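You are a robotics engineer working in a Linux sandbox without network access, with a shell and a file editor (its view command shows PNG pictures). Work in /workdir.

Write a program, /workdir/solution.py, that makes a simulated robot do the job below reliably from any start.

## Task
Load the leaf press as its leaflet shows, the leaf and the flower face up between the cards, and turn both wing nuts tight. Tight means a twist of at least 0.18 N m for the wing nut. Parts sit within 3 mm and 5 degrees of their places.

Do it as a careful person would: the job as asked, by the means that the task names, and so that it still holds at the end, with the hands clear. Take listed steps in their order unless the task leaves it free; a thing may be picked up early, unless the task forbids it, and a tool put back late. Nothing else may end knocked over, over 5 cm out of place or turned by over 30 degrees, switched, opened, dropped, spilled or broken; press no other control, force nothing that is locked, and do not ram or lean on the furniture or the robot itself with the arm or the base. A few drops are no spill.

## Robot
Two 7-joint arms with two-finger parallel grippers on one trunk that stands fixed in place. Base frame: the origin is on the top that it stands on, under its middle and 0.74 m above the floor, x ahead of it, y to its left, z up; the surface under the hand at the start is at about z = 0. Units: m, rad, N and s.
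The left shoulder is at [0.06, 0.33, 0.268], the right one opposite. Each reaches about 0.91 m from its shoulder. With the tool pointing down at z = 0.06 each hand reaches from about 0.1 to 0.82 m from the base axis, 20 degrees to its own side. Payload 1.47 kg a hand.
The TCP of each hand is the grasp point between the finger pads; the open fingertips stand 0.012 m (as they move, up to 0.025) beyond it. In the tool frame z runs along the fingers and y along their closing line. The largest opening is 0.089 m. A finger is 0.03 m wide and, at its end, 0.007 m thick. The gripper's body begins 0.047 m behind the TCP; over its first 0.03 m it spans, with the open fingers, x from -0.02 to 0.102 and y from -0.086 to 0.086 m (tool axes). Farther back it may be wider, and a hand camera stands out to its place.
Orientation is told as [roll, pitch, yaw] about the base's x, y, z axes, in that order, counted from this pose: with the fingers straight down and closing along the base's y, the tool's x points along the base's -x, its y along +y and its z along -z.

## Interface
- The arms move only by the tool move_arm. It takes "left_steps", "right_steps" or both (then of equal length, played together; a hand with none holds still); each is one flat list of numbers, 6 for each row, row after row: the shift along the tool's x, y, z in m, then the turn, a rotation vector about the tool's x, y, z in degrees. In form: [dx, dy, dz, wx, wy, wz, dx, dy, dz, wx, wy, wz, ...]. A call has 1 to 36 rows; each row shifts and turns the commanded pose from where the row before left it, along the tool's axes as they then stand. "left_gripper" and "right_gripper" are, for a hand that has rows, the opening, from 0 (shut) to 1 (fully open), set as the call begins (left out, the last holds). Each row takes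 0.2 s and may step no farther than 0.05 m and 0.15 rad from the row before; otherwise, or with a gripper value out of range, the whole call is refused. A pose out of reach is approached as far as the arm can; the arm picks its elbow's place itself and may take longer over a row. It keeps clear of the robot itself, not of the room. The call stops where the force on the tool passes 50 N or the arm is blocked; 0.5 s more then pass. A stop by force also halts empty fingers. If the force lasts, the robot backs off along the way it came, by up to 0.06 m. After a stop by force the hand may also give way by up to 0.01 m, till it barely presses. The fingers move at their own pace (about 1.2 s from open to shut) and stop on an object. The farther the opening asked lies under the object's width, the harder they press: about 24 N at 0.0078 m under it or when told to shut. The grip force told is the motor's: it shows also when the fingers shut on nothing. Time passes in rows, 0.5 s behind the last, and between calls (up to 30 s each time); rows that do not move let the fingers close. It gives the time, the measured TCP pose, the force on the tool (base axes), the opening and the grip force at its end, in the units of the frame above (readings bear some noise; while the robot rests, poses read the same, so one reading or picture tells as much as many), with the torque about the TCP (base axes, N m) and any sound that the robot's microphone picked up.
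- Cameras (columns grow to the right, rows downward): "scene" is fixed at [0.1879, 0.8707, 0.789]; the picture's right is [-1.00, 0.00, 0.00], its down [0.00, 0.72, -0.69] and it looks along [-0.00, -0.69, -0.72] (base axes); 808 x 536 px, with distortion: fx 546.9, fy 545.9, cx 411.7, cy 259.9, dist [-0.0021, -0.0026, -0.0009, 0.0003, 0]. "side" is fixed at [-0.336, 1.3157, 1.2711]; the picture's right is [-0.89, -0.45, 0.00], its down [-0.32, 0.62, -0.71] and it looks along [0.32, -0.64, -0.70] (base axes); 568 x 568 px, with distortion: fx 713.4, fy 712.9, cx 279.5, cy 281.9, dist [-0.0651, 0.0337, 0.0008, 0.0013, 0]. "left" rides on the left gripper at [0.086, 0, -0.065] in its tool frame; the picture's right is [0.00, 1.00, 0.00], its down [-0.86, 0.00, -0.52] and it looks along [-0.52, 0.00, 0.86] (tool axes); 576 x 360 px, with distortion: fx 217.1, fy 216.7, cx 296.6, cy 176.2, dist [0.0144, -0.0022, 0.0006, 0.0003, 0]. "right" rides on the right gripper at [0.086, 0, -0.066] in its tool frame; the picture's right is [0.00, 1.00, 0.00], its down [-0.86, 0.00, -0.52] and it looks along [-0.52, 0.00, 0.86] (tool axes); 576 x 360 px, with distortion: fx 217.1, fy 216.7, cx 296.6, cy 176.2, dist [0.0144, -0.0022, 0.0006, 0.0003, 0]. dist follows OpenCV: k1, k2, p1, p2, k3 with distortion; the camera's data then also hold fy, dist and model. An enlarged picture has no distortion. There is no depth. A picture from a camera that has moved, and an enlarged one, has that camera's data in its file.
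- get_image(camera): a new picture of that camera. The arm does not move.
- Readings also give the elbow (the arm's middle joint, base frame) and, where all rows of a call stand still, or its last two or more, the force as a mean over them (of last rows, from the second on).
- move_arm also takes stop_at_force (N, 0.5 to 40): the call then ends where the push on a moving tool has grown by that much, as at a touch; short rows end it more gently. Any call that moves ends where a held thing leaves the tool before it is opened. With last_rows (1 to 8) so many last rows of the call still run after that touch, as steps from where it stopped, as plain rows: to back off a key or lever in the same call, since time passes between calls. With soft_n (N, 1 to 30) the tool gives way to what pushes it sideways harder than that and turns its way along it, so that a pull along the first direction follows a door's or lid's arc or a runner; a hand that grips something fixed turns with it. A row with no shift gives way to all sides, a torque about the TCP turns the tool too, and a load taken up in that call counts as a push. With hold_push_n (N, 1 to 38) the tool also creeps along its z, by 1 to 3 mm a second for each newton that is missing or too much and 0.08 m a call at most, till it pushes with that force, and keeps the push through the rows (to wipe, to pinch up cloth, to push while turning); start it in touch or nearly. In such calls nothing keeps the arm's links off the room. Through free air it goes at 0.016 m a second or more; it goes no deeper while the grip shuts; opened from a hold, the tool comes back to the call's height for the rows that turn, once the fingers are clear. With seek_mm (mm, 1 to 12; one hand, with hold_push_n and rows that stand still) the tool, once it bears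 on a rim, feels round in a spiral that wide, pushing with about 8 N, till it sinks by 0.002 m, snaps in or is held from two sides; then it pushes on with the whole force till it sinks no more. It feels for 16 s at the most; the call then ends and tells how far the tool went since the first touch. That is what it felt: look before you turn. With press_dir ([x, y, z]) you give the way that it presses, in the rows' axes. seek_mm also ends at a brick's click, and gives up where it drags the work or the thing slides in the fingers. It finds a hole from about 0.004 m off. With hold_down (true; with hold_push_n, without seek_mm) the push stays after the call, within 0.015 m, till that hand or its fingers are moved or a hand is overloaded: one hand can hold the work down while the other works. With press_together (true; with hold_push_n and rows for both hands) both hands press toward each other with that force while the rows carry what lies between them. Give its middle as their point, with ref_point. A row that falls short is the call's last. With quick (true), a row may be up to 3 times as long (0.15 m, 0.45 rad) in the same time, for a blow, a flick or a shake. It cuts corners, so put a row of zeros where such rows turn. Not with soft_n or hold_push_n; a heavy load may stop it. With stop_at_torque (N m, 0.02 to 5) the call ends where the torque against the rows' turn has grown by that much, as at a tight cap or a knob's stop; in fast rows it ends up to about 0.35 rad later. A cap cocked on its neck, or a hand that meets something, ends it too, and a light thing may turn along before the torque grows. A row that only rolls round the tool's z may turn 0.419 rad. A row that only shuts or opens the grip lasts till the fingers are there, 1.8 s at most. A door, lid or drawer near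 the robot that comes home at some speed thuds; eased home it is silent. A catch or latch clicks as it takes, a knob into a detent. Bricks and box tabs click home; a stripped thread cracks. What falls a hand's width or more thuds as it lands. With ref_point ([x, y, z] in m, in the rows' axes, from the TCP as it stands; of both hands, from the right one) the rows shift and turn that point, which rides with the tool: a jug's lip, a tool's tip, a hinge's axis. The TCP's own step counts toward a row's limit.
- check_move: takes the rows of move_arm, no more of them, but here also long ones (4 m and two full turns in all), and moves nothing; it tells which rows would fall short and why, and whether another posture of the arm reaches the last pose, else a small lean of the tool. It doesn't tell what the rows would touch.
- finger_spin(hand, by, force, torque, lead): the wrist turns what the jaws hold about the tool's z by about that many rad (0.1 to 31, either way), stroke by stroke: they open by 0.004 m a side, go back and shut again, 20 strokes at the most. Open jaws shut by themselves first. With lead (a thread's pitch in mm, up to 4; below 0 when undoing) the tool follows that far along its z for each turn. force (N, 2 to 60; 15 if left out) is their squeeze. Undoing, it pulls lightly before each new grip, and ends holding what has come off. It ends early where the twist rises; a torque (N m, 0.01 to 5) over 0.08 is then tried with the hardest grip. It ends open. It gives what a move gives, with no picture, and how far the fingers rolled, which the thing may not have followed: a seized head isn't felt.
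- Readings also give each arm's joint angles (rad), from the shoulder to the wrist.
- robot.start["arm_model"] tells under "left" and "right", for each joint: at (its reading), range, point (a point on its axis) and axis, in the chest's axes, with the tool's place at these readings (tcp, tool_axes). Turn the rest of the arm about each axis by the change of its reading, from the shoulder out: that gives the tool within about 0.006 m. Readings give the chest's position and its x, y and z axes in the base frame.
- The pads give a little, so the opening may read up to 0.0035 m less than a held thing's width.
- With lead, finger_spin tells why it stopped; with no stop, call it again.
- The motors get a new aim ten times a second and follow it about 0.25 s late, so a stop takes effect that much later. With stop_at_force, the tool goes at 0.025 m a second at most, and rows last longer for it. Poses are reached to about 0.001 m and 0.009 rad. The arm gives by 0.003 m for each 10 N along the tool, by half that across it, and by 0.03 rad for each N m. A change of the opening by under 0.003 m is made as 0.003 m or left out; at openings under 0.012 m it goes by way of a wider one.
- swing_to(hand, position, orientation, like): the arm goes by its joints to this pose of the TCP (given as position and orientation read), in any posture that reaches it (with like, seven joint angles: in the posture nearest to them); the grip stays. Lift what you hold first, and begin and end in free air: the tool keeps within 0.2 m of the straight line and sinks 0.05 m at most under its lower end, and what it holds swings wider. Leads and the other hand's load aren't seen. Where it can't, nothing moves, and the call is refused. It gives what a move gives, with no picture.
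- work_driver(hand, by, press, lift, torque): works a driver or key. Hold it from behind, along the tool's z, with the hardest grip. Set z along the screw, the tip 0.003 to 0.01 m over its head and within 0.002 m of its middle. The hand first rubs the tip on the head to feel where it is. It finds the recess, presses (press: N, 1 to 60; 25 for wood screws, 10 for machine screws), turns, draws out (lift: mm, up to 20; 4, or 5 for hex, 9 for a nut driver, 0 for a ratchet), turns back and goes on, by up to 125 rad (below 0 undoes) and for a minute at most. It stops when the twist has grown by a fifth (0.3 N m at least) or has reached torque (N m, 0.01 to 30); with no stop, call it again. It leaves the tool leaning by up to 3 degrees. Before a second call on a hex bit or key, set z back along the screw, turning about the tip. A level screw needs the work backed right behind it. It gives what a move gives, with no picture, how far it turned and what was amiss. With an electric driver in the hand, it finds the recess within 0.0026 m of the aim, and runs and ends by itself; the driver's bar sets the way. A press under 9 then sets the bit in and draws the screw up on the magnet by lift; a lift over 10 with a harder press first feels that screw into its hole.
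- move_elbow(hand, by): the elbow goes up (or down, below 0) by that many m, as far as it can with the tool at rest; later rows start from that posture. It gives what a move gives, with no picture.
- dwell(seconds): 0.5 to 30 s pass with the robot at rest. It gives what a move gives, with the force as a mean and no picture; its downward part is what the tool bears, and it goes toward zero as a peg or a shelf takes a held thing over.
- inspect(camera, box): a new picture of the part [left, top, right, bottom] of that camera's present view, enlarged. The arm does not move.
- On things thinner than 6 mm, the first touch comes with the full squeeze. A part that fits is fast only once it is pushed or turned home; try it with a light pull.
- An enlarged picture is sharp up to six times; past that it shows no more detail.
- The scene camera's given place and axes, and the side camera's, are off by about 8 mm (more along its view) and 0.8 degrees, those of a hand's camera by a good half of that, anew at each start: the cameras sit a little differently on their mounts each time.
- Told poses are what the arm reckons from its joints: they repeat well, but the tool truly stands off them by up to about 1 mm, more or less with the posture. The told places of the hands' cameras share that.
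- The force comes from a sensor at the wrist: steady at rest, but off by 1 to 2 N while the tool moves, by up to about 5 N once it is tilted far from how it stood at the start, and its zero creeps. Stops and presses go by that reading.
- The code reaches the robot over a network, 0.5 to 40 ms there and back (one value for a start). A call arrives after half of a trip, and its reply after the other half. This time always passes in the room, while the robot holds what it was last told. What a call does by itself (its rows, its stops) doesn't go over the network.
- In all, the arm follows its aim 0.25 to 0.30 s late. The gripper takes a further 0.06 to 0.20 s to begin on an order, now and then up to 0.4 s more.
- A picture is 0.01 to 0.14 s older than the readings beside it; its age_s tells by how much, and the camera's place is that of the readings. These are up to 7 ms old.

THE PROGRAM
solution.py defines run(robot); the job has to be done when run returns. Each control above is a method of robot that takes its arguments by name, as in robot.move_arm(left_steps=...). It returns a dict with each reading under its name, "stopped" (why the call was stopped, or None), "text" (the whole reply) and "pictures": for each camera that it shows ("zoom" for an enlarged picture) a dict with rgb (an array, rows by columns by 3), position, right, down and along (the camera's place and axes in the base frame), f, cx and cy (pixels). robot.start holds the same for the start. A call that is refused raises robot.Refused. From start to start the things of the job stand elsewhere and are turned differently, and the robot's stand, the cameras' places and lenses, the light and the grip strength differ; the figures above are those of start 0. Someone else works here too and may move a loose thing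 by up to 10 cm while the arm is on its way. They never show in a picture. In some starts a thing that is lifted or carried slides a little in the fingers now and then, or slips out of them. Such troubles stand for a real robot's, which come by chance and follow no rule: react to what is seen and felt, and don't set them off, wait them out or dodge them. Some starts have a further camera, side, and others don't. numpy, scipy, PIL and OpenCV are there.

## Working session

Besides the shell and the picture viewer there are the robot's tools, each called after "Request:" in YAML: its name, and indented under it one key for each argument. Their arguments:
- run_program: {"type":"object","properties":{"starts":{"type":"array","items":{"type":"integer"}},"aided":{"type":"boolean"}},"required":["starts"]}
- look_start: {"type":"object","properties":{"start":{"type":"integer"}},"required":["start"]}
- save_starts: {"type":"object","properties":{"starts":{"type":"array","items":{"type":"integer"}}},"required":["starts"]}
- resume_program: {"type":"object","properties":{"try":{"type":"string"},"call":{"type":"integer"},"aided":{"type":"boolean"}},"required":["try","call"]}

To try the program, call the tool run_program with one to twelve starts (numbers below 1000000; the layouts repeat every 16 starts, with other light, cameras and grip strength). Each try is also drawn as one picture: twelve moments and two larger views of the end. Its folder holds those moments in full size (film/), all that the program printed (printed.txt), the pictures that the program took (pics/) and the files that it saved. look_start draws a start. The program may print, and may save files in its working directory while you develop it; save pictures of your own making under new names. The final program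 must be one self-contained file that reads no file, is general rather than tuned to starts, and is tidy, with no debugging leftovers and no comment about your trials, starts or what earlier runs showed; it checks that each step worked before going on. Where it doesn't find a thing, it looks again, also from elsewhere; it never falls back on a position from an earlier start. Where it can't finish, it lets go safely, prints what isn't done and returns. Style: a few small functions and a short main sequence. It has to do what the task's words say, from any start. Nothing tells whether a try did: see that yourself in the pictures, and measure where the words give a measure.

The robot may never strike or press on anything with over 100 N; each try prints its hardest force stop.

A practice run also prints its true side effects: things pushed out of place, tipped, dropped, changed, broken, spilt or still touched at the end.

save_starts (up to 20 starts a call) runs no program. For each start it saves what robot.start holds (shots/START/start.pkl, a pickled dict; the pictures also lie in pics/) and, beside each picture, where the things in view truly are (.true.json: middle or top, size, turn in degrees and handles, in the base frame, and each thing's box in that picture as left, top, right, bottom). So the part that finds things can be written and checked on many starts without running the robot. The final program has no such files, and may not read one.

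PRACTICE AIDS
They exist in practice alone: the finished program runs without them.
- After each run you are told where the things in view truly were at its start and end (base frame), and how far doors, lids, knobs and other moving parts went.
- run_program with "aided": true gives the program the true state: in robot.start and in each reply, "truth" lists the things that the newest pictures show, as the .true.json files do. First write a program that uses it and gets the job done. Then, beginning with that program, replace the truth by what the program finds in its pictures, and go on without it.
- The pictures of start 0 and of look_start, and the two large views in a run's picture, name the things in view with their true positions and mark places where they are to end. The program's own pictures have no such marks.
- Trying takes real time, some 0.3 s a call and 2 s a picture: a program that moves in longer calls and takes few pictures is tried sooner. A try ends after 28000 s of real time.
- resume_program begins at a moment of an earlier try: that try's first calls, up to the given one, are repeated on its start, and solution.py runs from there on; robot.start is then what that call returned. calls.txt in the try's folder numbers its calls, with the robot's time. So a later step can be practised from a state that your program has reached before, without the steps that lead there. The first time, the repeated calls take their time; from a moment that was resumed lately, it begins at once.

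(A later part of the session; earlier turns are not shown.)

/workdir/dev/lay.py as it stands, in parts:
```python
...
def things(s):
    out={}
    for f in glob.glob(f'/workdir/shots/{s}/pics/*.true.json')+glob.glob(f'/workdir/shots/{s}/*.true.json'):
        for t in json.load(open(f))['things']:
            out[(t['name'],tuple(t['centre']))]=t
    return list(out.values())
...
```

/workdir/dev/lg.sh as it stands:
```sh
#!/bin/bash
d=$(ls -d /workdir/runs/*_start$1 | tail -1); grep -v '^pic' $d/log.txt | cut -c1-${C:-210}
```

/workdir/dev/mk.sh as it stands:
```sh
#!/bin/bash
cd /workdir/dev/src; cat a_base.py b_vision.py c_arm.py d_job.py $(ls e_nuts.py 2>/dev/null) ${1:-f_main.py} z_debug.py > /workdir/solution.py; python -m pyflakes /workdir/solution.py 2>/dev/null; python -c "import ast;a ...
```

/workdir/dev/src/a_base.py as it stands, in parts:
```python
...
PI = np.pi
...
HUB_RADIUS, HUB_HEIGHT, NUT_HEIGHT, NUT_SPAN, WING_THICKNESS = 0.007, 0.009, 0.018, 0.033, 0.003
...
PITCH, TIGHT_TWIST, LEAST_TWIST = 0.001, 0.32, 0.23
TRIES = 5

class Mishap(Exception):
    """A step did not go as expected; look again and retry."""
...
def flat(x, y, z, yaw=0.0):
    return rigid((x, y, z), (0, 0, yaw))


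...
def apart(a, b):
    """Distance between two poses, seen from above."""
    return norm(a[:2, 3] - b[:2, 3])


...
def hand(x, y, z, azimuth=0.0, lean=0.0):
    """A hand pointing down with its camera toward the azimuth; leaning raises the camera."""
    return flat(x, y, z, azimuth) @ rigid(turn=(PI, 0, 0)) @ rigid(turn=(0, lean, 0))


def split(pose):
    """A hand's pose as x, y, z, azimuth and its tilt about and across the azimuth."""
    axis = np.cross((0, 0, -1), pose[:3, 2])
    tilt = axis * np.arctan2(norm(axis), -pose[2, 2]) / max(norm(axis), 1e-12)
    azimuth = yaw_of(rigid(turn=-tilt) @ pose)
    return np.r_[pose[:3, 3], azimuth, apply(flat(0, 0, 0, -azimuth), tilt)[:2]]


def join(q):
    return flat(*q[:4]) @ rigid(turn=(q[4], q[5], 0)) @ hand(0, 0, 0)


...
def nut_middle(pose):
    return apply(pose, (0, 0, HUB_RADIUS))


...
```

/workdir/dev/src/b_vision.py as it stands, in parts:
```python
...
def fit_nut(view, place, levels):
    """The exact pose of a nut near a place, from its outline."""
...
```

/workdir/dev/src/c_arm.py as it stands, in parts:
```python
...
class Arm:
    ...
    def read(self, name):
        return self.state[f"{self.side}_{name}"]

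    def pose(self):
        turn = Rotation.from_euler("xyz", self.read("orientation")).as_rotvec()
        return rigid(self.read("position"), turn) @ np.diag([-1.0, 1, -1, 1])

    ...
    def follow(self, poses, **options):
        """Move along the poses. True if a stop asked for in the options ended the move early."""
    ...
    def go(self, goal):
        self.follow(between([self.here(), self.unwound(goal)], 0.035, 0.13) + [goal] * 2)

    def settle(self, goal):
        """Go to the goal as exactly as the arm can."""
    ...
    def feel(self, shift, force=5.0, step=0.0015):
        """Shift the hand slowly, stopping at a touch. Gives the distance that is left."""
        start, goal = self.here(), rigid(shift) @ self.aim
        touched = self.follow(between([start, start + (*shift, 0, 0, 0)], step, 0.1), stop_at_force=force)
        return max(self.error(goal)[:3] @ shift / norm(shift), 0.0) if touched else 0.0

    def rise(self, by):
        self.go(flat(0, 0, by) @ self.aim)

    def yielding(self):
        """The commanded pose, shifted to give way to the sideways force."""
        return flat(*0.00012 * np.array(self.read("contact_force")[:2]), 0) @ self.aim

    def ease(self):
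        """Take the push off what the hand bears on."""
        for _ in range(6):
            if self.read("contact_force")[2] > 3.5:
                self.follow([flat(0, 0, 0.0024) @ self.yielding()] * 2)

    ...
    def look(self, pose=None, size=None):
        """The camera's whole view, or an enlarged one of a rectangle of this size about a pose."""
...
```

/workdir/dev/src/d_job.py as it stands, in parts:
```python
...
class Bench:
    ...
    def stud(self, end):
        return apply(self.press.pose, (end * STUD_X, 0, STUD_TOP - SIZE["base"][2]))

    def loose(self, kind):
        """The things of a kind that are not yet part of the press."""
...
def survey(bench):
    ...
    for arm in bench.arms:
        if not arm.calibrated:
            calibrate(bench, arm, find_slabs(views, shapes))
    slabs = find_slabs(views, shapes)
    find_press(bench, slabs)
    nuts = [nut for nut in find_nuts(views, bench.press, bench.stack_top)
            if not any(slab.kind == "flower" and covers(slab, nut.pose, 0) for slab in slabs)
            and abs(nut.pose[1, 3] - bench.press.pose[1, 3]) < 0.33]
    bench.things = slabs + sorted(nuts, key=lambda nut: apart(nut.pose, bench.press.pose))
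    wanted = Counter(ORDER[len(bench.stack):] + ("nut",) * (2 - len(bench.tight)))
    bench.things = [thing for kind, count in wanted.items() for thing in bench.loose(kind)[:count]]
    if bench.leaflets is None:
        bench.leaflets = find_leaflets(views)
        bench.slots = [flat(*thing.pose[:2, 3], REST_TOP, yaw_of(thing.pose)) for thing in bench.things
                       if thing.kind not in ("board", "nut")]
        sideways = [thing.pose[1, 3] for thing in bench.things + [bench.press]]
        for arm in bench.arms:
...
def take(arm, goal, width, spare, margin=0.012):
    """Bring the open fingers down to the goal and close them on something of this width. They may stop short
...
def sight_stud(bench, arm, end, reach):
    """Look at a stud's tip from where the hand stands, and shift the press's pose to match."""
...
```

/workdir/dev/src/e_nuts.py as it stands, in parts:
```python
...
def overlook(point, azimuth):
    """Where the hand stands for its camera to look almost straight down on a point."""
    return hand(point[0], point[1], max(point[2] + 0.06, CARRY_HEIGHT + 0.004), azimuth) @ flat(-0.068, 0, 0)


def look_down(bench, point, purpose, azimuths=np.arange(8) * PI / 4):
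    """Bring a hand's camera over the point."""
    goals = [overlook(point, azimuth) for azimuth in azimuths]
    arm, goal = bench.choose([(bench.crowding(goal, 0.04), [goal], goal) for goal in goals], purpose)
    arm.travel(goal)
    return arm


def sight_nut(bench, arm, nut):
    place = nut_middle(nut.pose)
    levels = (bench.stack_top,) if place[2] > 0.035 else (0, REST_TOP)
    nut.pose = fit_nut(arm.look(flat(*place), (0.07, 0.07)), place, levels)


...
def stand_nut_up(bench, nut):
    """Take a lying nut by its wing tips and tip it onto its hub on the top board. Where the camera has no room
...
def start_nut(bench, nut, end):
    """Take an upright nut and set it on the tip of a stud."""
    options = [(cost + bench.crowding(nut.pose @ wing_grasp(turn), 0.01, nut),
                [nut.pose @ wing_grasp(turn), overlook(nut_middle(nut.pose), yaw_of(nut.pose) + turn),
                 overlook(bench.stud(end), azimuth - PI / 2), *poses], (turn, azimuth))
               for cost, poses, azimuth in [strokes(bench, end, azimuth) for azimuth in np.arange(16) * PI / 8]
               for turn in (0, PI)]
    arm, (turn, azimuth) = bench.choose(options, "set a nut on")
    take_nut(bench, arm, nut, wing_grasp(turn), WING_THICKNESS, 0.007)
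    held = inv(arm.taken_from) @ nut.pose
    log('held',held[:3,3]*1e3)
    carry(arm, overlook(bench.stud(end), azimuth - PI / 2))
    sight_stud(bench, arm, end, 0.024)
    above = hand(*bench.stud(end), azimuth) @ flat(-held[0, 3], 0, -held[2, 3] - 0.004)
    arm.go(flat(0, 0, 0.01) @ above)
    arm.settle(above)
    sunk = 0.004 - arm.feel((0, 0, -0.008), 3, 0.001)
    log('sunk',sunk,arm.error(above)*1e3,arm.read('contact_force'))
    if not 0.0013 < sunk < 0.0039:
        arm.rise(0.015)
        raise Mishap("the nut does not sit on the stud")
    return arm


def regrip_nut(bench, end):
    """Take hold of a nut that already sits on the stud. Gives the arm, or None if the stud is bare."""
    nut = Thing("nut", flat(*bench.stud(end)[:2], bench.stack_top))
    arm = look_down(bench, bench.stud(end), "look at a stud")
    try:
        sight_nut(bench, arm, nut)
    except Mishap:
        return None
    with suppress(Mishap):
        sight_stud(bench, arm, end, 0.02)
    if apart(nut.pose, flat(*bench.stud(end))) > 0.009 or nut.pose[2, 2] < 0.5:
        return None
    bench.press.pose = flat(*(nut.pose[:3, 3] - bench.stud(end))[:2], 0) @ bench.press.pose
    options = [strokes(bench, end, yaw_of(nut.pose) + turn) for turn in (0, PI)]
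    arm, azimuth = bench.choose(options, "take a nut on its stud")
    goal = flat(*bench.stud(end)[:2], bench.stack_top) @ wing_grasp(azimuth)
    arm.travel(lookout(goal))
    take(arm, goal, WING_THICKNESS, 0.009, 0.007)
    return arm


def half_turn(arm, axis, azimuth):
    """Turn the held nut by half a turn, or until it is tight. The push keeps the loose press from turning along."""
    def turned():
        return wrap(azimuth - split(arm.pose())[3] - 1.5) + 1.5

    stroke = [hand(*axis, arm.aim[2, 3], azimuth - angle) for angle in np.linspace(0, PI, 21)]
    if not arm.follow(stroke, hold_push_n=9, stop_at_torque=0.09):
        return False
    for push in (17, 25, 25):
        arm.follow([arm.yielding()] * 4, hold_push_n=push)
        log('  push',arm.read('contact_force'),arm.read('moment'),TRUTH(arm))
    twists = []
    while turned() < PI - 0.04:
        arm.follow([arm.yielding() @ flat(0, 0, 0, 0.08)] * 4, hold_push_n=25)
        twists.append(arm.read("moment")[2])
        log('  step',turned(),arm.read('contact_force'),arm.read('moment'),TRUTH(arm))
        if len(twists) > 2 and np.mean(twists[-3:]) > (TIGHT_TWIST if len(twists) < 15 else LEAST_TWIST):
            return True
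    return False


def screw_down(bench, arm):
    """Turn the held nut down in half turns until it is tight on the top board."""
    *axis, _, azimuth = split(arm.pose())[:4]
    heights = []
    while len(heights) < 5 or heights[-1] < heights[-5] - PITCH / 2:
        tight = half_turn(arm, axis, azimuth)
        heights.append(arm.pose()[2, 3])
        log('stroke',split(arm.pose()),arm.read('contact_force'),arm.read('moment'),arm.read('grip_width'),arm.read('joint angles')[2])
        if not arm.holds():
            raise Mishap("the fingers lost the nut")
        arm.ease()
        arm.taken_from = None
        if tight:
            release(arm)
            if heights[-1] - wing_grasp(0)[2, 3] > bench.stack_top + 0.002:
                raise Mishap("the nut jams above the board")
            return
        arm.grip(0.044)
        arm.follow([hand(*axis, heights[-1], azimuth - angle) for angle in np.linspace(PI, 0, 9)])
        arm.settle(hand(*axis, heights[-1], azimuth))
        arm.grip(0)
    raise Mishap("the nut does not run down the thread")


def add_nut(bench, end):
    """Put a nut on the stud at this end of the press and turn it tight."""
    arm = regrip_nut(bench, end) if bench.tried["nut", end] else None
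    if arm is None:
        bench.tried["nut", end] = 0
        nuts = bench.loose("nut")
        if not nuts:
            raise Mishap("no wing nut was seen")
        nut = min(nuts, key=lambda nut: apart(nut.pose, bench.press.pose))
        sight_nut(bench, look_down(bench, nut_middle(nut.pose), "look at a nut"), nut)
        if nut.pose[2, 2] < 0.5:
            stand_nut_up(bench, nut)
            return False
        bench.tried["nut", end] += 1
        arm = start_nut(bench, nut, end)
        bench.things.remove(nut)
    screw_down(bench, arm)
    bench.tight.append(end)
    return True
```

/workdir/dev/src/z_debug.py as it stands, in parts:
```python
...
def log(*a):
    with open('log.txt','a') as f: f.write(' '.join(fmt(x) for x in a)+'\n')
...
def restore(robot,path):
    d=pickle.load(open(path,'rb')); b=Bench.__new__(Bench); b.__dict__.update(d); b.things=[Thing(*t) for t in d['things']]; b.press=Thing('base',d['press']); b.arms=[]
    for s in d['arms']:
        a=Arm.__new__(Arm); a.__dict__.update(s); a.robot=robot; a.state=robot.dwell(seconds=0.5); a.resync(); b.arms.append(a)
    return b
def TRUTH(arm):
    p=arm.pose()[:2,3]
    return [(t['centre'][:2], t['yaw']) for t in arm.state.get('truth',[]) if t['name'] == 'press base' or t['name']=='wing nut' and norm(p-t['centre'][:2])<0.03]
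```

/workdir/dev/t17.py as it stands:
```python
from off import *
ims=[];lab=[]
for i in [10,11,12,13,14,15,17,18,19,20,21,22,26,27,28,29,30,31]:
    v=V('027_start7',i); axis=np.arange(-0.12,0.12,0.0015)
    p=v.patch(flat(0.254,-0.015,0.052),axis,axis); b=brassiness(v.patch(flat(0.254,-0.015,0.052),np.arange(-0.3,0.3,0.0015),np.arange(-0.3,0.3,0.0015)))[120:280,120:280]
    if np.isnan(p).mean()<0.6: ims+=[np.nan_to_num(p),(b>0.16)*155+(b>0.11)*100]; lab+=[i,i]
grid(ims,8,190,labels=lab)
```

View /workdir/dev/a.png

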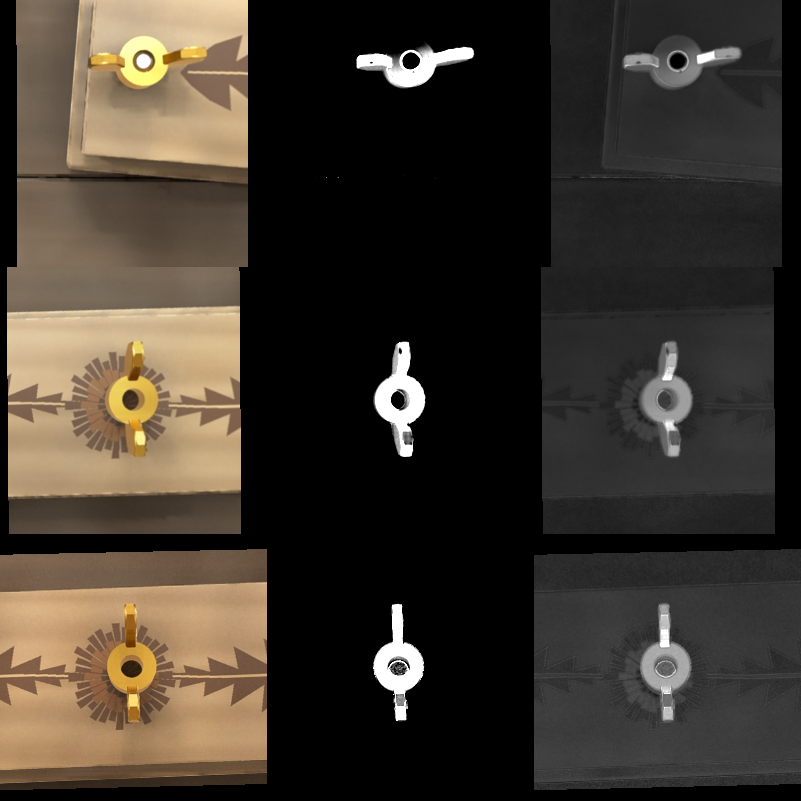

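```bash
cd /workdir; sed -i 's/(b>0.16)\*155+(b>0.11)\*100/((b>0.16)*155+(b>0.11)*100).astype(np.float32)/' dev/t17.py; cd dev; python t17.py; cat > src/m_t.py <<'EOF'


def run(robot):
    bench = restore(robot, '/workdir/runs/027_start7/cp_6_1.pkl')
    for a in bench.arms: a.aim = a.pose()
    arm = bench.arms[1]; arm.parked = False; bench.arms[0].parked = True
    above = join(np.r_[split(arm.pose())[:4], 0, 0])
    log(split(above))
    for dx, dy in [(0, 0), (1, 0), (-1, 0), (0, 1), (0, -1), (2, 0), (-2, 0), (0, 2), (0, -2), (3, 0), (-3, 0), (0, 3), (0, -3), (0, 0)]:
        arm.go(flat(0, 0, 0.012) @ above); arm.go(overlook(bench.stud(-1), split(above)[3]))
        sight_stud(bench, arm, -1, 0.012)
        goal = hand(*bench.stud(-1), split(above)[3]) @ flat(-0.0004 + dx / 1000, dy / 1000, -0.0362 - 0.004)
        arm.go(flat(0, 0, 0.01) @ goal); arm.settle(goal)
        e = (inv(goal) @ arm.pose())[:2, 3] * 1e3 + (dx, dy)
        arm.feel((0, 0, -0.010), 3, 0.001)
        s1 = goal[2, 3] - arm.pose()[2, 3] - 0.004; f1 = arm.read('contact_force')
        arm.follow([arm.aim] * 6, hold_push_n=9)
        s2 = goal[2, 3] - arm.pose()[2, 3] - 0.004; f2 = arm.read('contact_force')
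        arm.follow([arm.yielding()] * 4, hold_push_n=9)
        s3 = goal[2, 3] - arm.pose()[2, 3] - 0.004
        log(dx, dy, e, 'sunk', s1 * 1e3, s2 * 1e3, s3 * 1e3, f1, f2, arm.read('moment'), TRUTH(arm))
        arm.ease(); arm.rise(0.008); log('   up', arm.read('contact_force'))
EOF
./mk.sh m_t.py
```

```text
(no output)
```

View /workdir/dev/a.png

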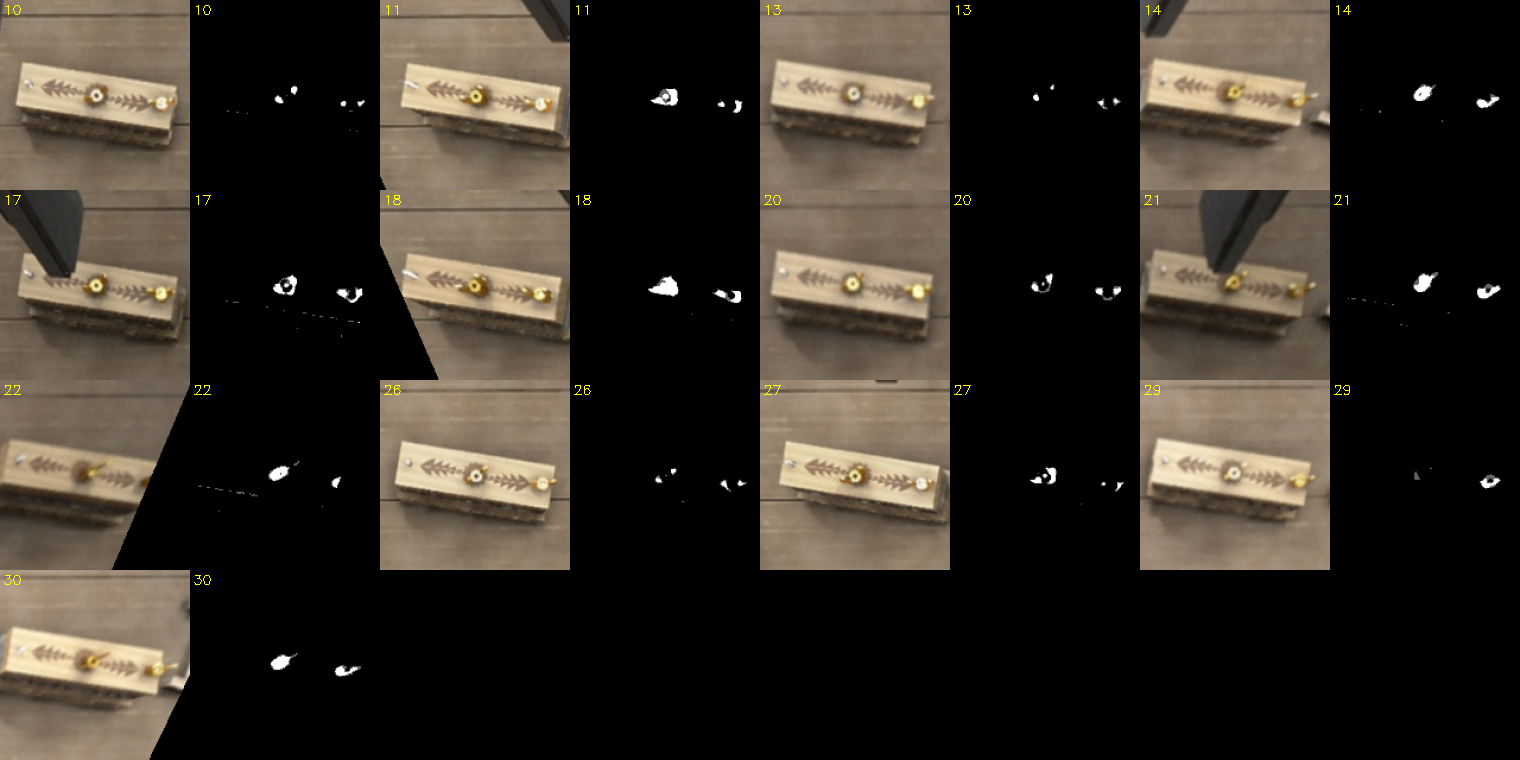

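Request:
resume_program:
  try: "027_start7"
  call: 665
  aided: true

```text
start 7: the program ran to its end; ended at 1332 s after 155 calls; force stops 0; side effects: press nut2 is still touched; picture: runs/028_start7/film.png
truly, at the start (base frame, m): press base middle [0.255, -0.012, 0.027], turned -97.0 degrees; corrugated card middle [0.249, 0.278, 0.016], turned -19.0 degrees; leaf blotter middle [0.299, -0.355, 0.016], turned 5.0 degrees; corrugated card middle [0.277, 0.359, 0.016], turned -19.0 degrees; flower blotter middle [0.22, 0.197, 0.016], turned -19.0 degrees; corrugated card middle [0.292, -0.269, 0.016], turned 5.0 degrees; top board middle [0.391, 0.418, 0.018], turned 157.0 degrees; wing nut middle [0.335, -0.009, 0.007], turned -97.0 degrees; wing nut middle [0.38, -0.012, 0.007], turned 136.0 degrees; leaf press leaflet middle [0.602, 0.039, 0.133], turned -94.0 degrees; short slatted rest middle [0.296, -0.312, 0.007], turned -85.0 degrees; long slatted rest middle [0.263, 0.318, 0.007], turned -109.0 degrees; root brew flagon middle [0.377, -0.475, 0.068], turned -90.0 degrees; airlock bell middle [0.252, -0.425, 0.016], turned -90.0 degrees
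truly, at the end (base frame, m): press base middle [0.237, -0.021, 0.03], turned -94.0 degrees; corrugated card middle [0.236, -0.021, 0.035], turned 86.0 degrees; leaf blotter middle [0.237, -0.021, 0.025], turned 86.0 degrees; corrugated card middle [0.236, -0.02, 0.028], turned -94.0 degrees; flower blotter middle [0.236, -0.02, 0.031], turned 86.0 degrees; corrugated card middle [0.236, -0.021, 0.021], turned 86.0 degrees; top board middle [0.236, -0.02, 0.043], turned 86.0 degrees; wing nut middle [0.244, 0.065, 0.056], turned -82.0 degrees; wing nut middle [0.231, -0.106, 0.066], turned 135.0 degrees; short slatted rest middle [0.296, -0.312, 0.007], turned -85.0 degrees; mesh screen middle [0.357, 0.733, 0.06], turned 0.0 degrees; mesh screen middle [0.357, 0.697, 0.06], turned 0.0 degrees; mesh screen middle [0.357, 0.769, 0.06], turned 0.0 degrees; mesh screen middle [0.357, 0.661, 0.06], turned 0.0 degrees; airlock bell middle [0.252, -0.425, 0.016], turned -90.0 degrees; screen stand middle [0.357, 0.715, 0.018], turned -90.0 degrees
```

```bash
cd /workdir; C=190 dev/lg.sh 7 | grep -v "^ \*" | head -120
```

```text
[ 0.2359 -0.102   0.0941  2.3526 -0.     -0.    ]
stud 0.9893 -10.5 -5.2
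0 0 [ 0.1743 -0.52  ] sunk 2.8 3.2 3.2 [-0.6 -0.4 0.1] [-2.8 -3.8 8] [0 -0.04 0.03] [[[0.249 -0.017] -100] [[0.235 -0.102] 135]]
   up [-0.1 -1.1 -2.8]
stud 0.9869 -1.7 -3.4
1 0 [0.742  0.0437] sunk 0.7 0.9 2.9 [0.2 -0.5 0] [-2.5 -2.1 9.2] [-0.08 -0.17 -0.03] [[[0.245 -0.019] -98] [[0.233 -0.104] 135]]
   up [-0.1 -0.5 -0.6]
stud 0.9873 -2.9 -1.1
-1 0 [-0.8846 -0.0212] sunk 1.4 2.4 2.5 [1 0 0] [-2.3 -3.3 8.4] [0 -0.05 0.01] [[[0.244 -0.022] -98] [[0.231 -0.107] 135]]
   up [0.2 -1.4 -2.7]
stud 0.9833 2.3 0.8
0 1 [-0.4578  0.6844] sunk 2.5 2.5 2.5 [0.3 -0.8 0.1] [0.6 -4.8 7.7] [0.13 0.11 0] [[[0.245 -0.02] -97] [[0.234 -0.105] 135]]
   up [-0.2 -1 -2.7]
stud 0.984 0.2 -0.7
0 -1 [ 0.3147 -0.8033] sunk -0.3 2 2.7 [-0.1 -0.7 0.3] [-4.2 -2.5 7.8] [-0.06 -0.08 0.05] [[[0.241 -0.021] -97] [[0.23 -0.106] 135]]
   up [0 -1 -2.8]
stud 0.9853 -0.6 1.2
2 0 [1.8754 0.6053] sunk 3.469e-15 -0.2 -0.2 [0.2 -0.5 0.3] [-2.7 -2.1 9.2] [0.04 0.05 0] [[[0.243 -0.02] -96] [[0.231 -0.102] 135]]
   up [-0.1 -0.6 -0.6]
stud 0.9837 0.2 -0
-2 0 [-2.0875 -0.229 ] sunk 2 2 2 [-0.2 -0.4 0.1] [-2.6 -3.7 8.2] [-0.01 0 0.04] [[[0.243 -0.021] -97] [[0.233 -0.106] 135]]
   up [0 -1 -2.4]
stud 0.9855 -0.2 -0
0 2 [-0.3128  1.6738] sunk 0.7 1.6 1.6 [-0.9 -0.1 0] [-3.8 -2.6 9.9] [-0.03 -0.06 0.03] [[[0.242 -0.017] -96] [[0.234 -0.103] 135]]
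   up [0 -1.3 -2.8]
stud 0.9859 0.3 -0.8
0 -2 [ 0.0977 -2.146 ] sunk -1.1 -0.9 -0.8 [0.1 -0.6 0.4] [-2.7 -2.1 9.6] [0.1 0 0] [[[0.242 -0.02] -95] [[0.231 -0.106] 135]]
   up [-0.1 -0.9 -0.3]
stud 0.9872 -0.1 0.1
3 0 [ 3.0032 -0.3887] sunk -0.7 -0.7 -0.7 [-0.2 -0.8 0.6] [-0.5 -2.9 9.1] [0.07 -0.05 0.01] [[[0.242 -0.02] -95] [[0.23 -0.103] 135]]
   up [0 -0.8 -0.2]
stud 0.986 -0 0.1
-3 0 [-3.5017 -0.2239] sunk 0.3 1.3 1.3 [0.2 -0.7 -1.9] [-0.7 -4.4 8.9] [0.11 0.12 0.03] [[[0.242 -0.021] -94] [[0.236 -0.107] 135]]
   up [-0.1 -1.3 -2.6]
stud 0.9874 -0 -0
0 3 [-0.3098  2.5224] sunk -0.5 1 1 [0.2 -0.7 -0.1] [0.1 -5.1 7.9] [-0.01 -0.01 0.02] [[[0.242 -0.017] -95] [[0.235 -0.103] 135]]
   up [0 -1.2 -2.6]
stud 0.9864 -0.1 0.3
0 -3 [-0.1867 -2.5693] sunk -1.7 -1.6 -1.5 [0.2 -0.4 0.4] [-2.3 -3.9 10.5] [0.03 -0.02 0.01] [[[0.24 -0.02] -94] [[0.231 -0.106] 135]]
   up [0.2 -0.4 -0.1]
stud 0.9833 0.2 0.2
0 0 [ 0.1048 -0.1662] sunk -0.6 0.9 0.9 [-0.7 0 0.3] [-4.3 -1.8 9.7] [-0.04 -0.05 0.03] [[[0.239 -0.018] -94] [[0.233 -0.104] 135]]
   up [0 -1.2 -2.3]
```

```bash
cd /workdir/dev/src; python - <<'EOF'
def sub(f, a, b):
    s=open(f).read(); assert s.count(a)==1,(f,a,s.count(a)); open(f,'w').write(s.replace(a,b))
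s=open('e_nuts.py').read()
a=s.index('    sunk = 0.004 - arm.feel'); b=s.index('def regrip_nut')
s=s[:a]+'''    weight = arm.read("contact_force")[2]
    arm.feel((0, 0, -0.009), 3, 0.001)
    for _ in range(2):
        arm.follow([arm.yielding()] * 5, hold_push_n=9)
    sunk = above[2, 3] - arm.pose()[2, 3] - 0.004
    log('sunk',sunk,arm.read('contact_force'),TRUTH(arm))
    if not 0.0017 < sunk < 0.0055 and not catches(arm, weight):
        raise Mishap("the nut does not sit on the stud")
    arm.taken_from = None
    return arm


def catches(arm, weight):
    """Whether the held nut, given a quarter turn, holds on to the stud under a light pull."""
    arm.follow([arm.aim @ flat(0, 0, 0, angle) for angle in np.linspace(0, PI / 2, 12)], hold_push_n=9, stop_at_torque=0.09)
    arm.ease()
    arm.rise(0.004)
    caught = arm.read("contact_force")[2] < weight - 1.2
    log('catch',weight,arm.read('contact_force'))
    arm.rise(-0.004 if caught else 0.01)
    return caught


'''+s[b:]
s=s.replace('''    arm.taken_from = None
    return arm


def catches''','''    arm.taken_from = None
    return arm, azimuth


def catches''')
s=s.replace('''    take(arm, goal, WING_THICKNESS, 0.009, 0.007)
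    return arm''','''    take(arm, goal, WING_THICKNESS, 0.009, 0.007)
    arm.taken_from = None
    return arm, azimuth''')
s=s.replace('''def screw_down(bench, arm):
    """Turn the held nut down in half turns until it is tight on the top board."""
    *axis, _, azimuth = split(arm.pose())[:4]
    heights = []''','''def screw_down(bench, arm, azimuth):
    """Turn the held nut down in half turns from the azimuth until it is tight on the top board."""
    axis, heights = arm.pose()[:2, 3], []''')
s=s.replace('''        arm.ease()
        arm.taken_from = None
''','''        arm.ease()
''')
s=s.replace("for angle in np.linspace(0, PI, 21)]\n    if not arm.follow(stroke","for angle in np.linspace(turned(), PI, 21)]\n    if not arm.follow(stroke")
a=s.index('def add_nut')
s=s[:a]+'''def add_nut(bench, end):
    """Put a nut on the stud at this end of the press and turn it tight."""
    hold = regrip_nut(bench, end) if bench.tried["nut", end] else None
    if hold is None:
        bench.tried["nut", end] = 0
        if not bench.loose("nut"):
            raise Mishap("no wing nut was seen")
        nut = min(bench.loose("nut"), key=lambda nut: apart(nut.pose, bench.press.pose))
        sight_nut(bench, look_down(bench, nut_middle(nut.pose), "look at a nut"), nut)
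        if nut.pose[2, 2] < 0.5:
            stand_nut_up(bench, nut)
            return False
        bench.tried["nut", end] += 1
        hold = start_nut(bench, nut, end)
        bench.things.remove(nut)
    screw_down(bench, *hold)
    bench.tight.append(end)
    return True
'''
s=s.replace('''    nut.pose = fit_nut(arm.look(flat(*place), (0.07, 0.07)), place, levels)
''','''    try:
        nut.pose = fit_nut(arm.look(flat(*place), (0.08, 0.08)), place, levels)
    except Mishap:
        bench.things = [thing for thing in bench.things if thing is not nut]
        raise
''')
s=s.replace("Gives the arm, or None if the stud is bare.","Gives the arm and its azimuth, or None if the stud is bare.")
open('e_nuts.py','w').write(s)
sub('d_job.py','''    bench.things = slabs + sorted(''','''    nuts += [thing for thing in bench.things if thing.kind == "nut" and thing.pose[2, 3] > 0.03
             and all(apart(thing.pose, nut.pose) > 0.022 for nut in nuts)]
    bench.things = slabs + sorted(''')
sub('a_base.py','TRIES = 5','TRIES = 6')
EOF
cd /workdir; dev/mk.sh
```

```text
(no output)
```

Request:
run_program:
  starts: [32,34,36,37,38,42]
  aided: true

```text
start 32: the program ran to its end; ended at 1547 s after 894 calls; force stops 0; side effects: none; picture: runs/029_start32/film.png
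truly, at the start (base frame, m): press base middle [0.216, 0.057, 0.027], turned 2.0 degrees; corrugated card middle [0.33, 0.353, 0.016], turned 20.0 degrees; leaf blotter middle [0.254, -0.208, 0.016], turned -21.0 degrees; corrugated card middle [0.3, 0.433, 0.016], turned 20.0 degrees; flower blotter middle [0.359, 0.272, 0.016], turned 20.0 degrees; corrugated card middle [0.285, -0.127, 0.016], turned -21.0 degrees; top board middle [0.176, 0.526, 0.018], turned 174.0 degrees; wing nut middle [0.423, 0.137, 0.007], turned -157.0 degrees; wing nut middle [0.378, 0.027, 0.007], turned -50.0 degrees; leaf press leaflet middle [0.608, 0.136, 0.133], turned -94.0 degrees; long slatted rest middle [0.315, 0.393, 0.007], turned -70.0 degrees; mesh screen middle [0.357, 0.761, 0.06], turned 0.0 degrees; short slatted rest middle [0.269, -0.167, 0.007], turned -111.0 degrees; mesh screen middle [0.357, 0.797, 0.06], turned 0.0 degrees; mesh screen middle [0.357, 0.833, 0.06], turned 0.0 degrees; screen stand middle [0.357, 0.815, 0.018], turned -90.0 degrees
truly, at the end (base frame, m): press base middle [0.1, 0.013, 0.027], turned -118.0 degrees; corrugated card middle [0.1, 0.014, 0.032], turned -118.0 degrees; leaf blotter middle [0.101, 0.014, 0.021], turned -118.0 degrees; corrugated card middle [0.101, 0.014, 0.025], turned -118.0 degrees; flower blotter middle [0.1, 0.014, 0.028], turned -118.0 degrees; corrugated card middle [0.101, 0.014, 0.018], turned 62.0 degrees; top board middle [0.1, 0.013, 0.04], turned 62.0 degrees; wing nut middle [0.14, 0.089, 0.055], turned 139.0 degrees; wing nut middle [0.06, -0.063, 0.055], turned 7.0 degrees; mesh screen middle [0.357, 0.761, 0.06], turned 0.0 degrees; mesh screen middle [0.357, 0.797, 0.06], turned 0.0 degrees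; mesh screen middle [0.357, 0.833, 0.06], turned 0.0 degrees; flower brew flagon middle [0.377, -0.805, 0.068], turned -90.0 degrees; mesh screen middle [0.357, 0.869, 0.06], turned 0.0 degrees; screen stand middle [0.357, 0.815, 0.018], turned -90.0 degrees; red airlock middle [0.417, -0.552, 0.051], turned -90.0 degrees
a wing nut: the right arm stopped short: out of reach
a wing nut: no hand reaches to take a nut on its stud
a wing nut: no hand reaches to take a nut on its stud
a wing nut: no hand reaches to take a nut on its stud
a wing nut: no hand reaches to take a nut on its stud
Not done: a wing nut and all after it.

start 34: the program ran to its end; ended at 1089 s after 743 calls; force stops 0; side effects: none; picture: runs/029_start34/film.png
truly, at the start (base frame, m): press base middle [0.259, -0.194, 0.027], turned 16.0 degrees; corrugated card middle [0.263, 0.103, 0.016], turned -7.0 degrees; leaf blotter middle [0.364, -0.44, 0.016], turned -9.0 degrees; corrugated card middle [0.273, 0.189, 0.016], turned -7.0 degrees; flower blotter middle [0.253, 0.018, 0.016], turned -7.0 degrees; corrugated card middle [0.378, -0.355, 0.016], turned -9.0 degrees; top board middle [0.369, 0.348, 0.006], turned -42.0 degrees; wing nut middle [0.338, -0.08, 0.007], turned 11.0 degrees; wing nut middle [0.396, -0.14, 0.007], turned -88.0 degrees; leaf press leaflet middle [0.565, -0.061, 0.133], turned -93.0 degrees; long slatted rest middle [0.268, 0.146, 0.007], turned -97.0 degrees; short slatted rest middle [0.371, -0.397, 0.007], turned -99.0 degrees; root brew flagon middle [0.377, -0.575, 0.068], turned -90.0 degrees; airlock bell middle [0.252, -0.525, 0.016], turned -90.0 degrees
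truly, at the end (base frame, m): press base middle [0.268, -0.206, 0.027], turned -24.0 degrees; corrugated card middle [0.269, -0.206, 0.032], turned -23.0 degrees; leaf blotter middle [0.268, -0.206, 0.021], turned -23.0 degrees; corrugated card middle [0.268, -0.206, 0.025], turned -24.0 degrees; flower blotter middle [0.269, -0.206, 0.028], turned -24.0 degrees; corrugated card middle [0.267, -0.206, 0.018], turned -24.0 degrees; top board middle [0.269, -0.206, 0.04], turned -23.0 degrees; wing nut middle [0.189, -0.171, 0.055], turned 77.0 degrees; wing nut middle [0.347, -0.241, 0.055], turned -32.0 degrees; mesh screen middle [0.357, 0.669, 0.06], turned 0.0 degrees; mesh screen middle [0.357, 0.633, 0.06], turned 0.0 degrees; red airlock middle [0.417, -0.752, 0.051], turned -90.0 degrees; mesh screen middle [0.357, 0.597, 0.06], turned 0.0 degrees; mesh screen middle [0.357, 0.561, 0.06], turned 0.0 degrees; root brew flagon middle [0.377, -0.575, 0.068], turned -90.0 degrees; yellow bung middle [0.262, -0.595, 0.014], turned -90.0 degrees

start 36: the program ran to its end; ended at 1471 s after 862 calls; force stops 0; side effects: none; picture: runs/029_start36/film.png
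truly, at the start (base frame, m): press base middle [0.23, 0.155, 0.027], turned 164.0 degrees; corrugated card middle [0.263, 0.472, 0.016], turned -9.0 degrees; leaf blotter middle [0.235, -0.153, 0.016], turned 5.0 degrees; corrugated card middle [0.277, 0.557, 0.016], turned -9.0 degrees; flower blotter middle [0.249, 0.387, 0.016], turned -9.0 degrees; corrugated card middle [0.227, -0.068, 0.016], turned 5.0 degrees; top board middle [0.392, 0.6, 0.016], turned 136.0 degrees; wing nut middle [0.333, 0.25, 0.007], turned -177.0 degrees; wing nut middle [0.43, 0.137, 0.007], turned -92.0 degrees; short slatted rest middle [0.231, -0.11, 0.007], turned -85.0 degrees; leaf press leaflet middle [0.614, 0.232, 0.133], turned -94.0 degrees; root brew flagon middle [0.377, -0.275, 0.068], turned -90.0 degrees; airlock bell middle [0.252, -0.225, 0.016], turned -90.0 degrees; safe roof middle [0.172, 0.945, 0.017], turned -90.0 degrees; mesh screen middle [0.357, 0.861, 0.06], turned 0.0 degrees; mesh screen middle [0.357, 0.897, 0.06], turned 0.0 degrees
truly, at the end (base frame, m): press base middle [0.258, 0.088, 0.027], turned -136.0 degrees; corrugated card middle [0.257, 0.088, 0.032], turned 45.0 degrees; leaf blotter middle [0.257, 0.087, 0.021], turned 45.0 degrees; corrugated card middle [0.257, 0.088, 0.025], turned 45.0 degrees; flower blotter middle [0.257, 0.088, 0.028], turned 44.0 degrees; corrugated card middle [0.257, 0.088, 0.018], turned 44.0 degrees; top board middle [0.257, 0.088, 0.04], turned -135.0 degrees; wing nut middle [0.319, 0.148, 0.055], turned 142.0 degrees; wing nut middle [0.167, 0.071, 0.007], turned -131.0 degrees; flower brew flagon middle [0.377, -0.705, 0.068], turned -90.0 degrees; mesh screen middle [0.357, 0.861, 0.06], turned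 0.0 degrees; mesh screen middle [0.357, 0.897, 0.06], turned 0.0 degrees; mesh screen middle [0.357, 0.933, 0.06], turned 0.0 degrees; mesh screen middle [0.357, 0.969, 0.06], turned 0.0 degrees; screen stand middle [0.357, 0.915, 0.018], turned -90.0 degrees; long slatted rest middle [0.271, 0.517, 0.007], turned -98.0 degrees
a wing nut: the nut does not run down the thread
a wing nut: no wing nut was seen
a wing nut: the fingers did not close on the part
a wing nut: the nut is not where it was
a wing nut: the nut is not where it was
a wing nut: the right arm stopped short: stopped in row 1 (right hand): the held thing left the tool; the commanded pose is now the measured one
a wing nut: the nut is not where it was
Not done: a wing nut and all after it.

start 37: the program crashed; ended at 246 s after 149 calls; force stops 0; side effects: none; picture: runs/029_start37/film.png
truly, at the start (base frame, m): press base middle [0.192, -0.167, 0.027], turned 159.0 degrees; corrugated card middle [0.271, 0.104, 0.016], turned 2.0 degrees; leaf blotter middle [0.316, -0.414, 0.016], turned -16.0 degrees; corrugated card middle [0.267, 0.19, 0.016], turned 2.0 degrees; flower blotter middle [0.274, 0.018, 0.016], turned 2.0 degrees; corrugated card middle [0.339, -0.331, 0.016], turned -16.0 degrees; top board middle [0.302, 0.329, 0.016], turned -97.0 degrees; wing nut middle [0.352, -0.222, 0.007], turned 107.0 degrees; wing nut middle [0.412, -0.133, 0.007], turned 12.0 degrees; root brew flagon middle [0.377, -0.575, 0.068], turned -90.0 degrees; long slatted rest middle [0.269, 0.147, 0.007], turned -88.0 degrees; leaf press leaflet middle [0.598, -0.205, 0.133], turned -88.0 degrees; short slatted rest middle [0.328, -0.373, 0.007], turned -106.0 degrees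; airlock bell middle [0.252, -0.525, 0.016], turned -90.0 degrees; yellow airlock cap middle [0.417, -0.66, 0.006], turned -90.0 degrees; yellow bung middle [0.262, -0.595, 0.014], turned -90.0 degrees
truly, at the end (base frame, m): press base middle [0.192, -0.166, 0.027], turned 159.0 degrees; corrugated card middle [0.271, 0.104, 0.016], turned 2.0 degrees; leaf blotter middle [0.316, -0.414, 0.016], turned -16.0 degrees; corrugated card middle [0.267, 0.19, 0.016], turned 2.0 degrees; flower blotter middle [0.274, 0.018, 0.016], turned 2.0 degrees; corrugated card middle [0.193, -0.166, 0.018], turned -21.0 degrees; top board middle [0.302, 0.329, 0.016], turned -97.0 degrees; wing nut middle [0.352, -0.222, 0.007], turned 107.0 degrees; wing nut middle [0.412, -0.133, 0.007], turned 12.0 degrees; short slatted rest middle [0.328, -0.373, 0.007], turned -106.0 degrees; red airlock middle [0.417, -0.752, 0.051], turned -90.0 degrees; root brew flagon middle [0.377, -0.575, 0.068], turned -90.0 degrees; yellow bung middle [0.262, -0.595, 0.014], turned -90.0 degrees; long slatted rest middle [0.269, 0.147, 0.007], turned -88.0 degrees; airlock block middle [0.417, -0.79, 0.017], turned -90.0 degrees; yellow airlock cap middle [0.417, -0.66, 0.006], turned -90.0 degrees
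layer 2 (leaf): the left arm stopped short: out of reach
layer 2 (leaf): the left arm stopped short: out of reach
layer 2 (leaf): the left arm stopped short: out of reach
layer 2 (leaf): the left arm stopped short: out of reach
layer 2 (leaf): the left arm stopped short: out of reach
layer 2 (leaf): the left arm stopped short: out of reach
Not done: layer 2 (leaf) and all after it.
Traceback (most recent call last):
  File "solution.py", line 1228, in run
    arm.park()
    ~~~~~~~~^^
  File "solution.py", line 593, in park
    self.travel(hand(0.285, self.sign * 0.72, SURVEY_HEIGHT + 0.02, self.sign), SURVEY_HEIGHT)
    ~~~~~~~~~~~^^^^^^^^^^^^^^^^^^^^^^^^^^^^^^^^^^^^^^^^^^^^^^^^^^^^^^^^^^^^^^^^^^^^^^^^^^^^^^^
  File "solution.py", line 575, in travel
    self.follow(between(self.route(goal, height)[:-1], 0.035, 0.13))
    ~~~~~~~~~~~^^^^^^^^^^^^^^^^^^^^^^^^^^^^^^^^^^^^^^^^^^^^^^^^^^^^^
  File "solution.py", line 514, in follow
    raise Mishap(f"the {self.side} arm stopped short: {stopped or 'out of reach'}")
<run_path>.Mishap: the left arm stopped short: out of reach

start 38: the program ran to its end; ended at 1326 s after 772 calls; force stops 0; side effects: none; picture: runs/029_start38/film.png
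truly, at the start (base frame, m): press base middle [0.233, 0.061, 0.027], turned -174.0 degrees; corrugated card middle [0.32, 0.296, 0.016], turned -2.0 degrees; leaf blotter middle [0.225, -0.197, 0.016], turned 15.0 degrees; corrugated card middle [0.323, 0.382, 0.016], turned -2.0 degrees; flower blotter middle [0.317, 0.21, 0.016], turned -2.0 degrees; corrugated card middle [0.202, -0.114, 0.016], turned 15.0 degrees; top board middle [0.243, 0.52, 0.017], turned -64.0 degrees; wing nut middle [0.428, 0.102, 0.007], turned -52.0 degrees; wing nut middle [0.359, -0.034, 0.007], turned -18.0 degrees; long slatted rest middle [0.322, 0.339, 0.007], turned -92.0 degrees; leaf press leaflet middle [0.588, 0.156, 0.133], turned -99.0 degrees; short slatted rest middle [0.213, -0.155, 0.007], turned -75.0 degrees; root brew flagon middle [0.377, -0.375, 0.068], turned -90.0 degrees; airlock bell middle [0.252, -0.325, 0.016], turned -90.0 degrees
truly, at the end (base frame, m): press base middle [0.083, -0.026, 0.027], turned 52.0 degrees; corrugated card middle [0.084, -0.027, 0.032], turned -128.0 degrees; leaf blotter middle [0.084, -0.027, 0.021], turned -128.0 degrees; corrugated card middle [0.084, -0.027, 0.025], turned -128.0 degrees; flower blotter middle [0.084, -0.026, 0.028], turned -128.0 degrees; corrugated card middle [0.084, -0.027, 0.018], turned -128.0 degrees; top board middle [0.083, -0.027, 0.04], turned 52.0 degrees; wing nut middle [0.136, 0.041, 0.055], turned -86.0 degrees; wing nut middle [0.03, -0.094, 0.055], turned -146.0 degrees; mesh screen middle [0.357, 0.761, 0.06], turned 0.0 degrees; mesh screen middle [0.357, 0.797, 0.06], turned 0.0 degrees; mesh screen middle [0.357, 0.833, 0.06], turned 0.0 degrees; flower brew flagon middle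 [0.377, -0.805, 0.068], turned -90.0 degrees; mesh screen middle [0.357, 0.869, 0.06], turned 0.0 degrees; screen stand middle [0.357, 0.815, 0.018], turned -90.0 degrees; red airlock middle [0.417, -0.552, 0.051], turned -90.0 degrees
a wing nut: the nut does not run down the thread

start 42: the program crashed; ended at 368 s after 215 calls; force stops 0; side effects: none; picture: runs/029_start42/film.png
truly, at the start (base frame, m): press base middle [0.166, -0.183, 0.027], turned 11.0 degrees; corrugated card middle [0.218, 0.062, 0.016], turned 6.0 degrees; leaf blotter middle [0.276, -0.481, 0.016], turned -11.0 degrees; corrugated card middle [0.209, 0.147, 0.016], turned 6.0 degrees; flower blotter middle [0.227, -0.024, 0.016], turned 6.0 degrees; corrugated card middle [0.292, -0.397, 0.016], turned -11.0 degrees; top board middle [0.364, 0.31, 0.006], turned -77.0 degrees; wing nut middle [0.318, -0.158, 0.007], turned -178.0 degrees; wing nut middle [0.315, -0.243, 0.007], turned -150.0 degrees; leaf press leaflet middle [0.531, -0.091, 0.133], turned -87.0 degrees; short slatted rest middle [0.284, -0.439, 0.007], turned -101.0 degrees; root brew flagon middle [0.327, -0.625, 0.068], turned -90.0 degrees; airlock bell middle [0.202, -0.575, 0.016], turned -90.0 degrees; yellow bung middle [0.212, -0.645, 0.014], turned -90.0 degrees; long slatted rest middle [0.213, 0.105, 0.007], turned -84.0 degrees; yellow airlock cap middle [0.367, -0.71, 0.006], turned -90.0 degrees
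truly, at the end (base frame, m): press base middle [0.154, -0.142, 0.027], turned 0.0 degrees; corrugated card middle [0.218, 0.062, 0.016], turned 6.0 degrees; leaf blotter middle [0.154, -0.141, 0.022], turned 0.0 degrees; corrugated card middle [0.154, -0.142, 0.018], turned 0.0 degrees; flower blotter middle [0.227, -0.024, 0.016], turned 6.0 degrees; corrugated card middle [0.292, -0.397, 0.016], turned -11.0 degrees; top board middle [0.364, 0.31, 0.006], turned -77.0 degrees; wing nut middle [0.318, -0.158, 0.007], turned -178.0 degrees; wing nut middle [0.315, -0.243, 0.007], turned -150.0 degrees; red airlock middle [0.367, -0.802, 0.051], turned -90.0 degrees; root brew flagon middle [0.327, -0.625, 0.068], turned -90.0 degrees; long slatted rest middle [0.213, 0.105, 0.007], turned -84.0 degrees; yellow bung middle [0.212, -0.645, 0.014], turned -90.0 degrees; yellow airlock cap middle [0.367, -0.71, 0.006], turned -90.0 degrees; airlock block middle [0.367, -0.84, 0.017], turned -90.0 degrees; airlock bell middle [0.202, -0.575, 0.016], turned -90.0 degrees
layer 3 (card): the left arm stopped short: out of reach
layer 3 (card): the left arm stopped short: out of reach
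layer 3 (card): the left arm stopped short: out of reach
layer 3 (card): the left arm stopped short: out of reach
layer 3 (card): the left arm stopped short: out of reach
layer 3 (card): the left arm stopped short: out of reach
Not done: layer 3 (card) and all after it.
Traceback (most recent call last):
  File "solution.py", line 1228, in run
    arm.park()
    ~~~~~~~~^^
  File "solution.py", line 593, in park
    self.travel(hand(0.285, self.sign * 0.72, SURVEY_HEIGHT + 0.02, self.sign), SURVEY_HEIGHT)
    ~~~~~~~~~~~^^^^^^^^^^^^^^^^^^^^^^^^^^^^^^^^^^^^^^^^^^^^^^^^^^^^^^^^^^^^^^^^^^^^^^^^^^^^^^^
  File "solution.py", line 575, in travel
    self.follow(between(self.route(goal, height)[:-1], 0.035, 0.13))
    ~~~~~~~~~~~^^^^^^^^^^^^^^^^^^^^^^^^^^^^^^^^^^^^^^^^^^^^^^^^^^^^^
  File "solution.py", line 514, in follow
    raise Mishap(f"the {self.side} arm stopped short: {stopped or 'out of reach'}")
<run_path>.Mishap: the left arm stopped short: out of reach
```

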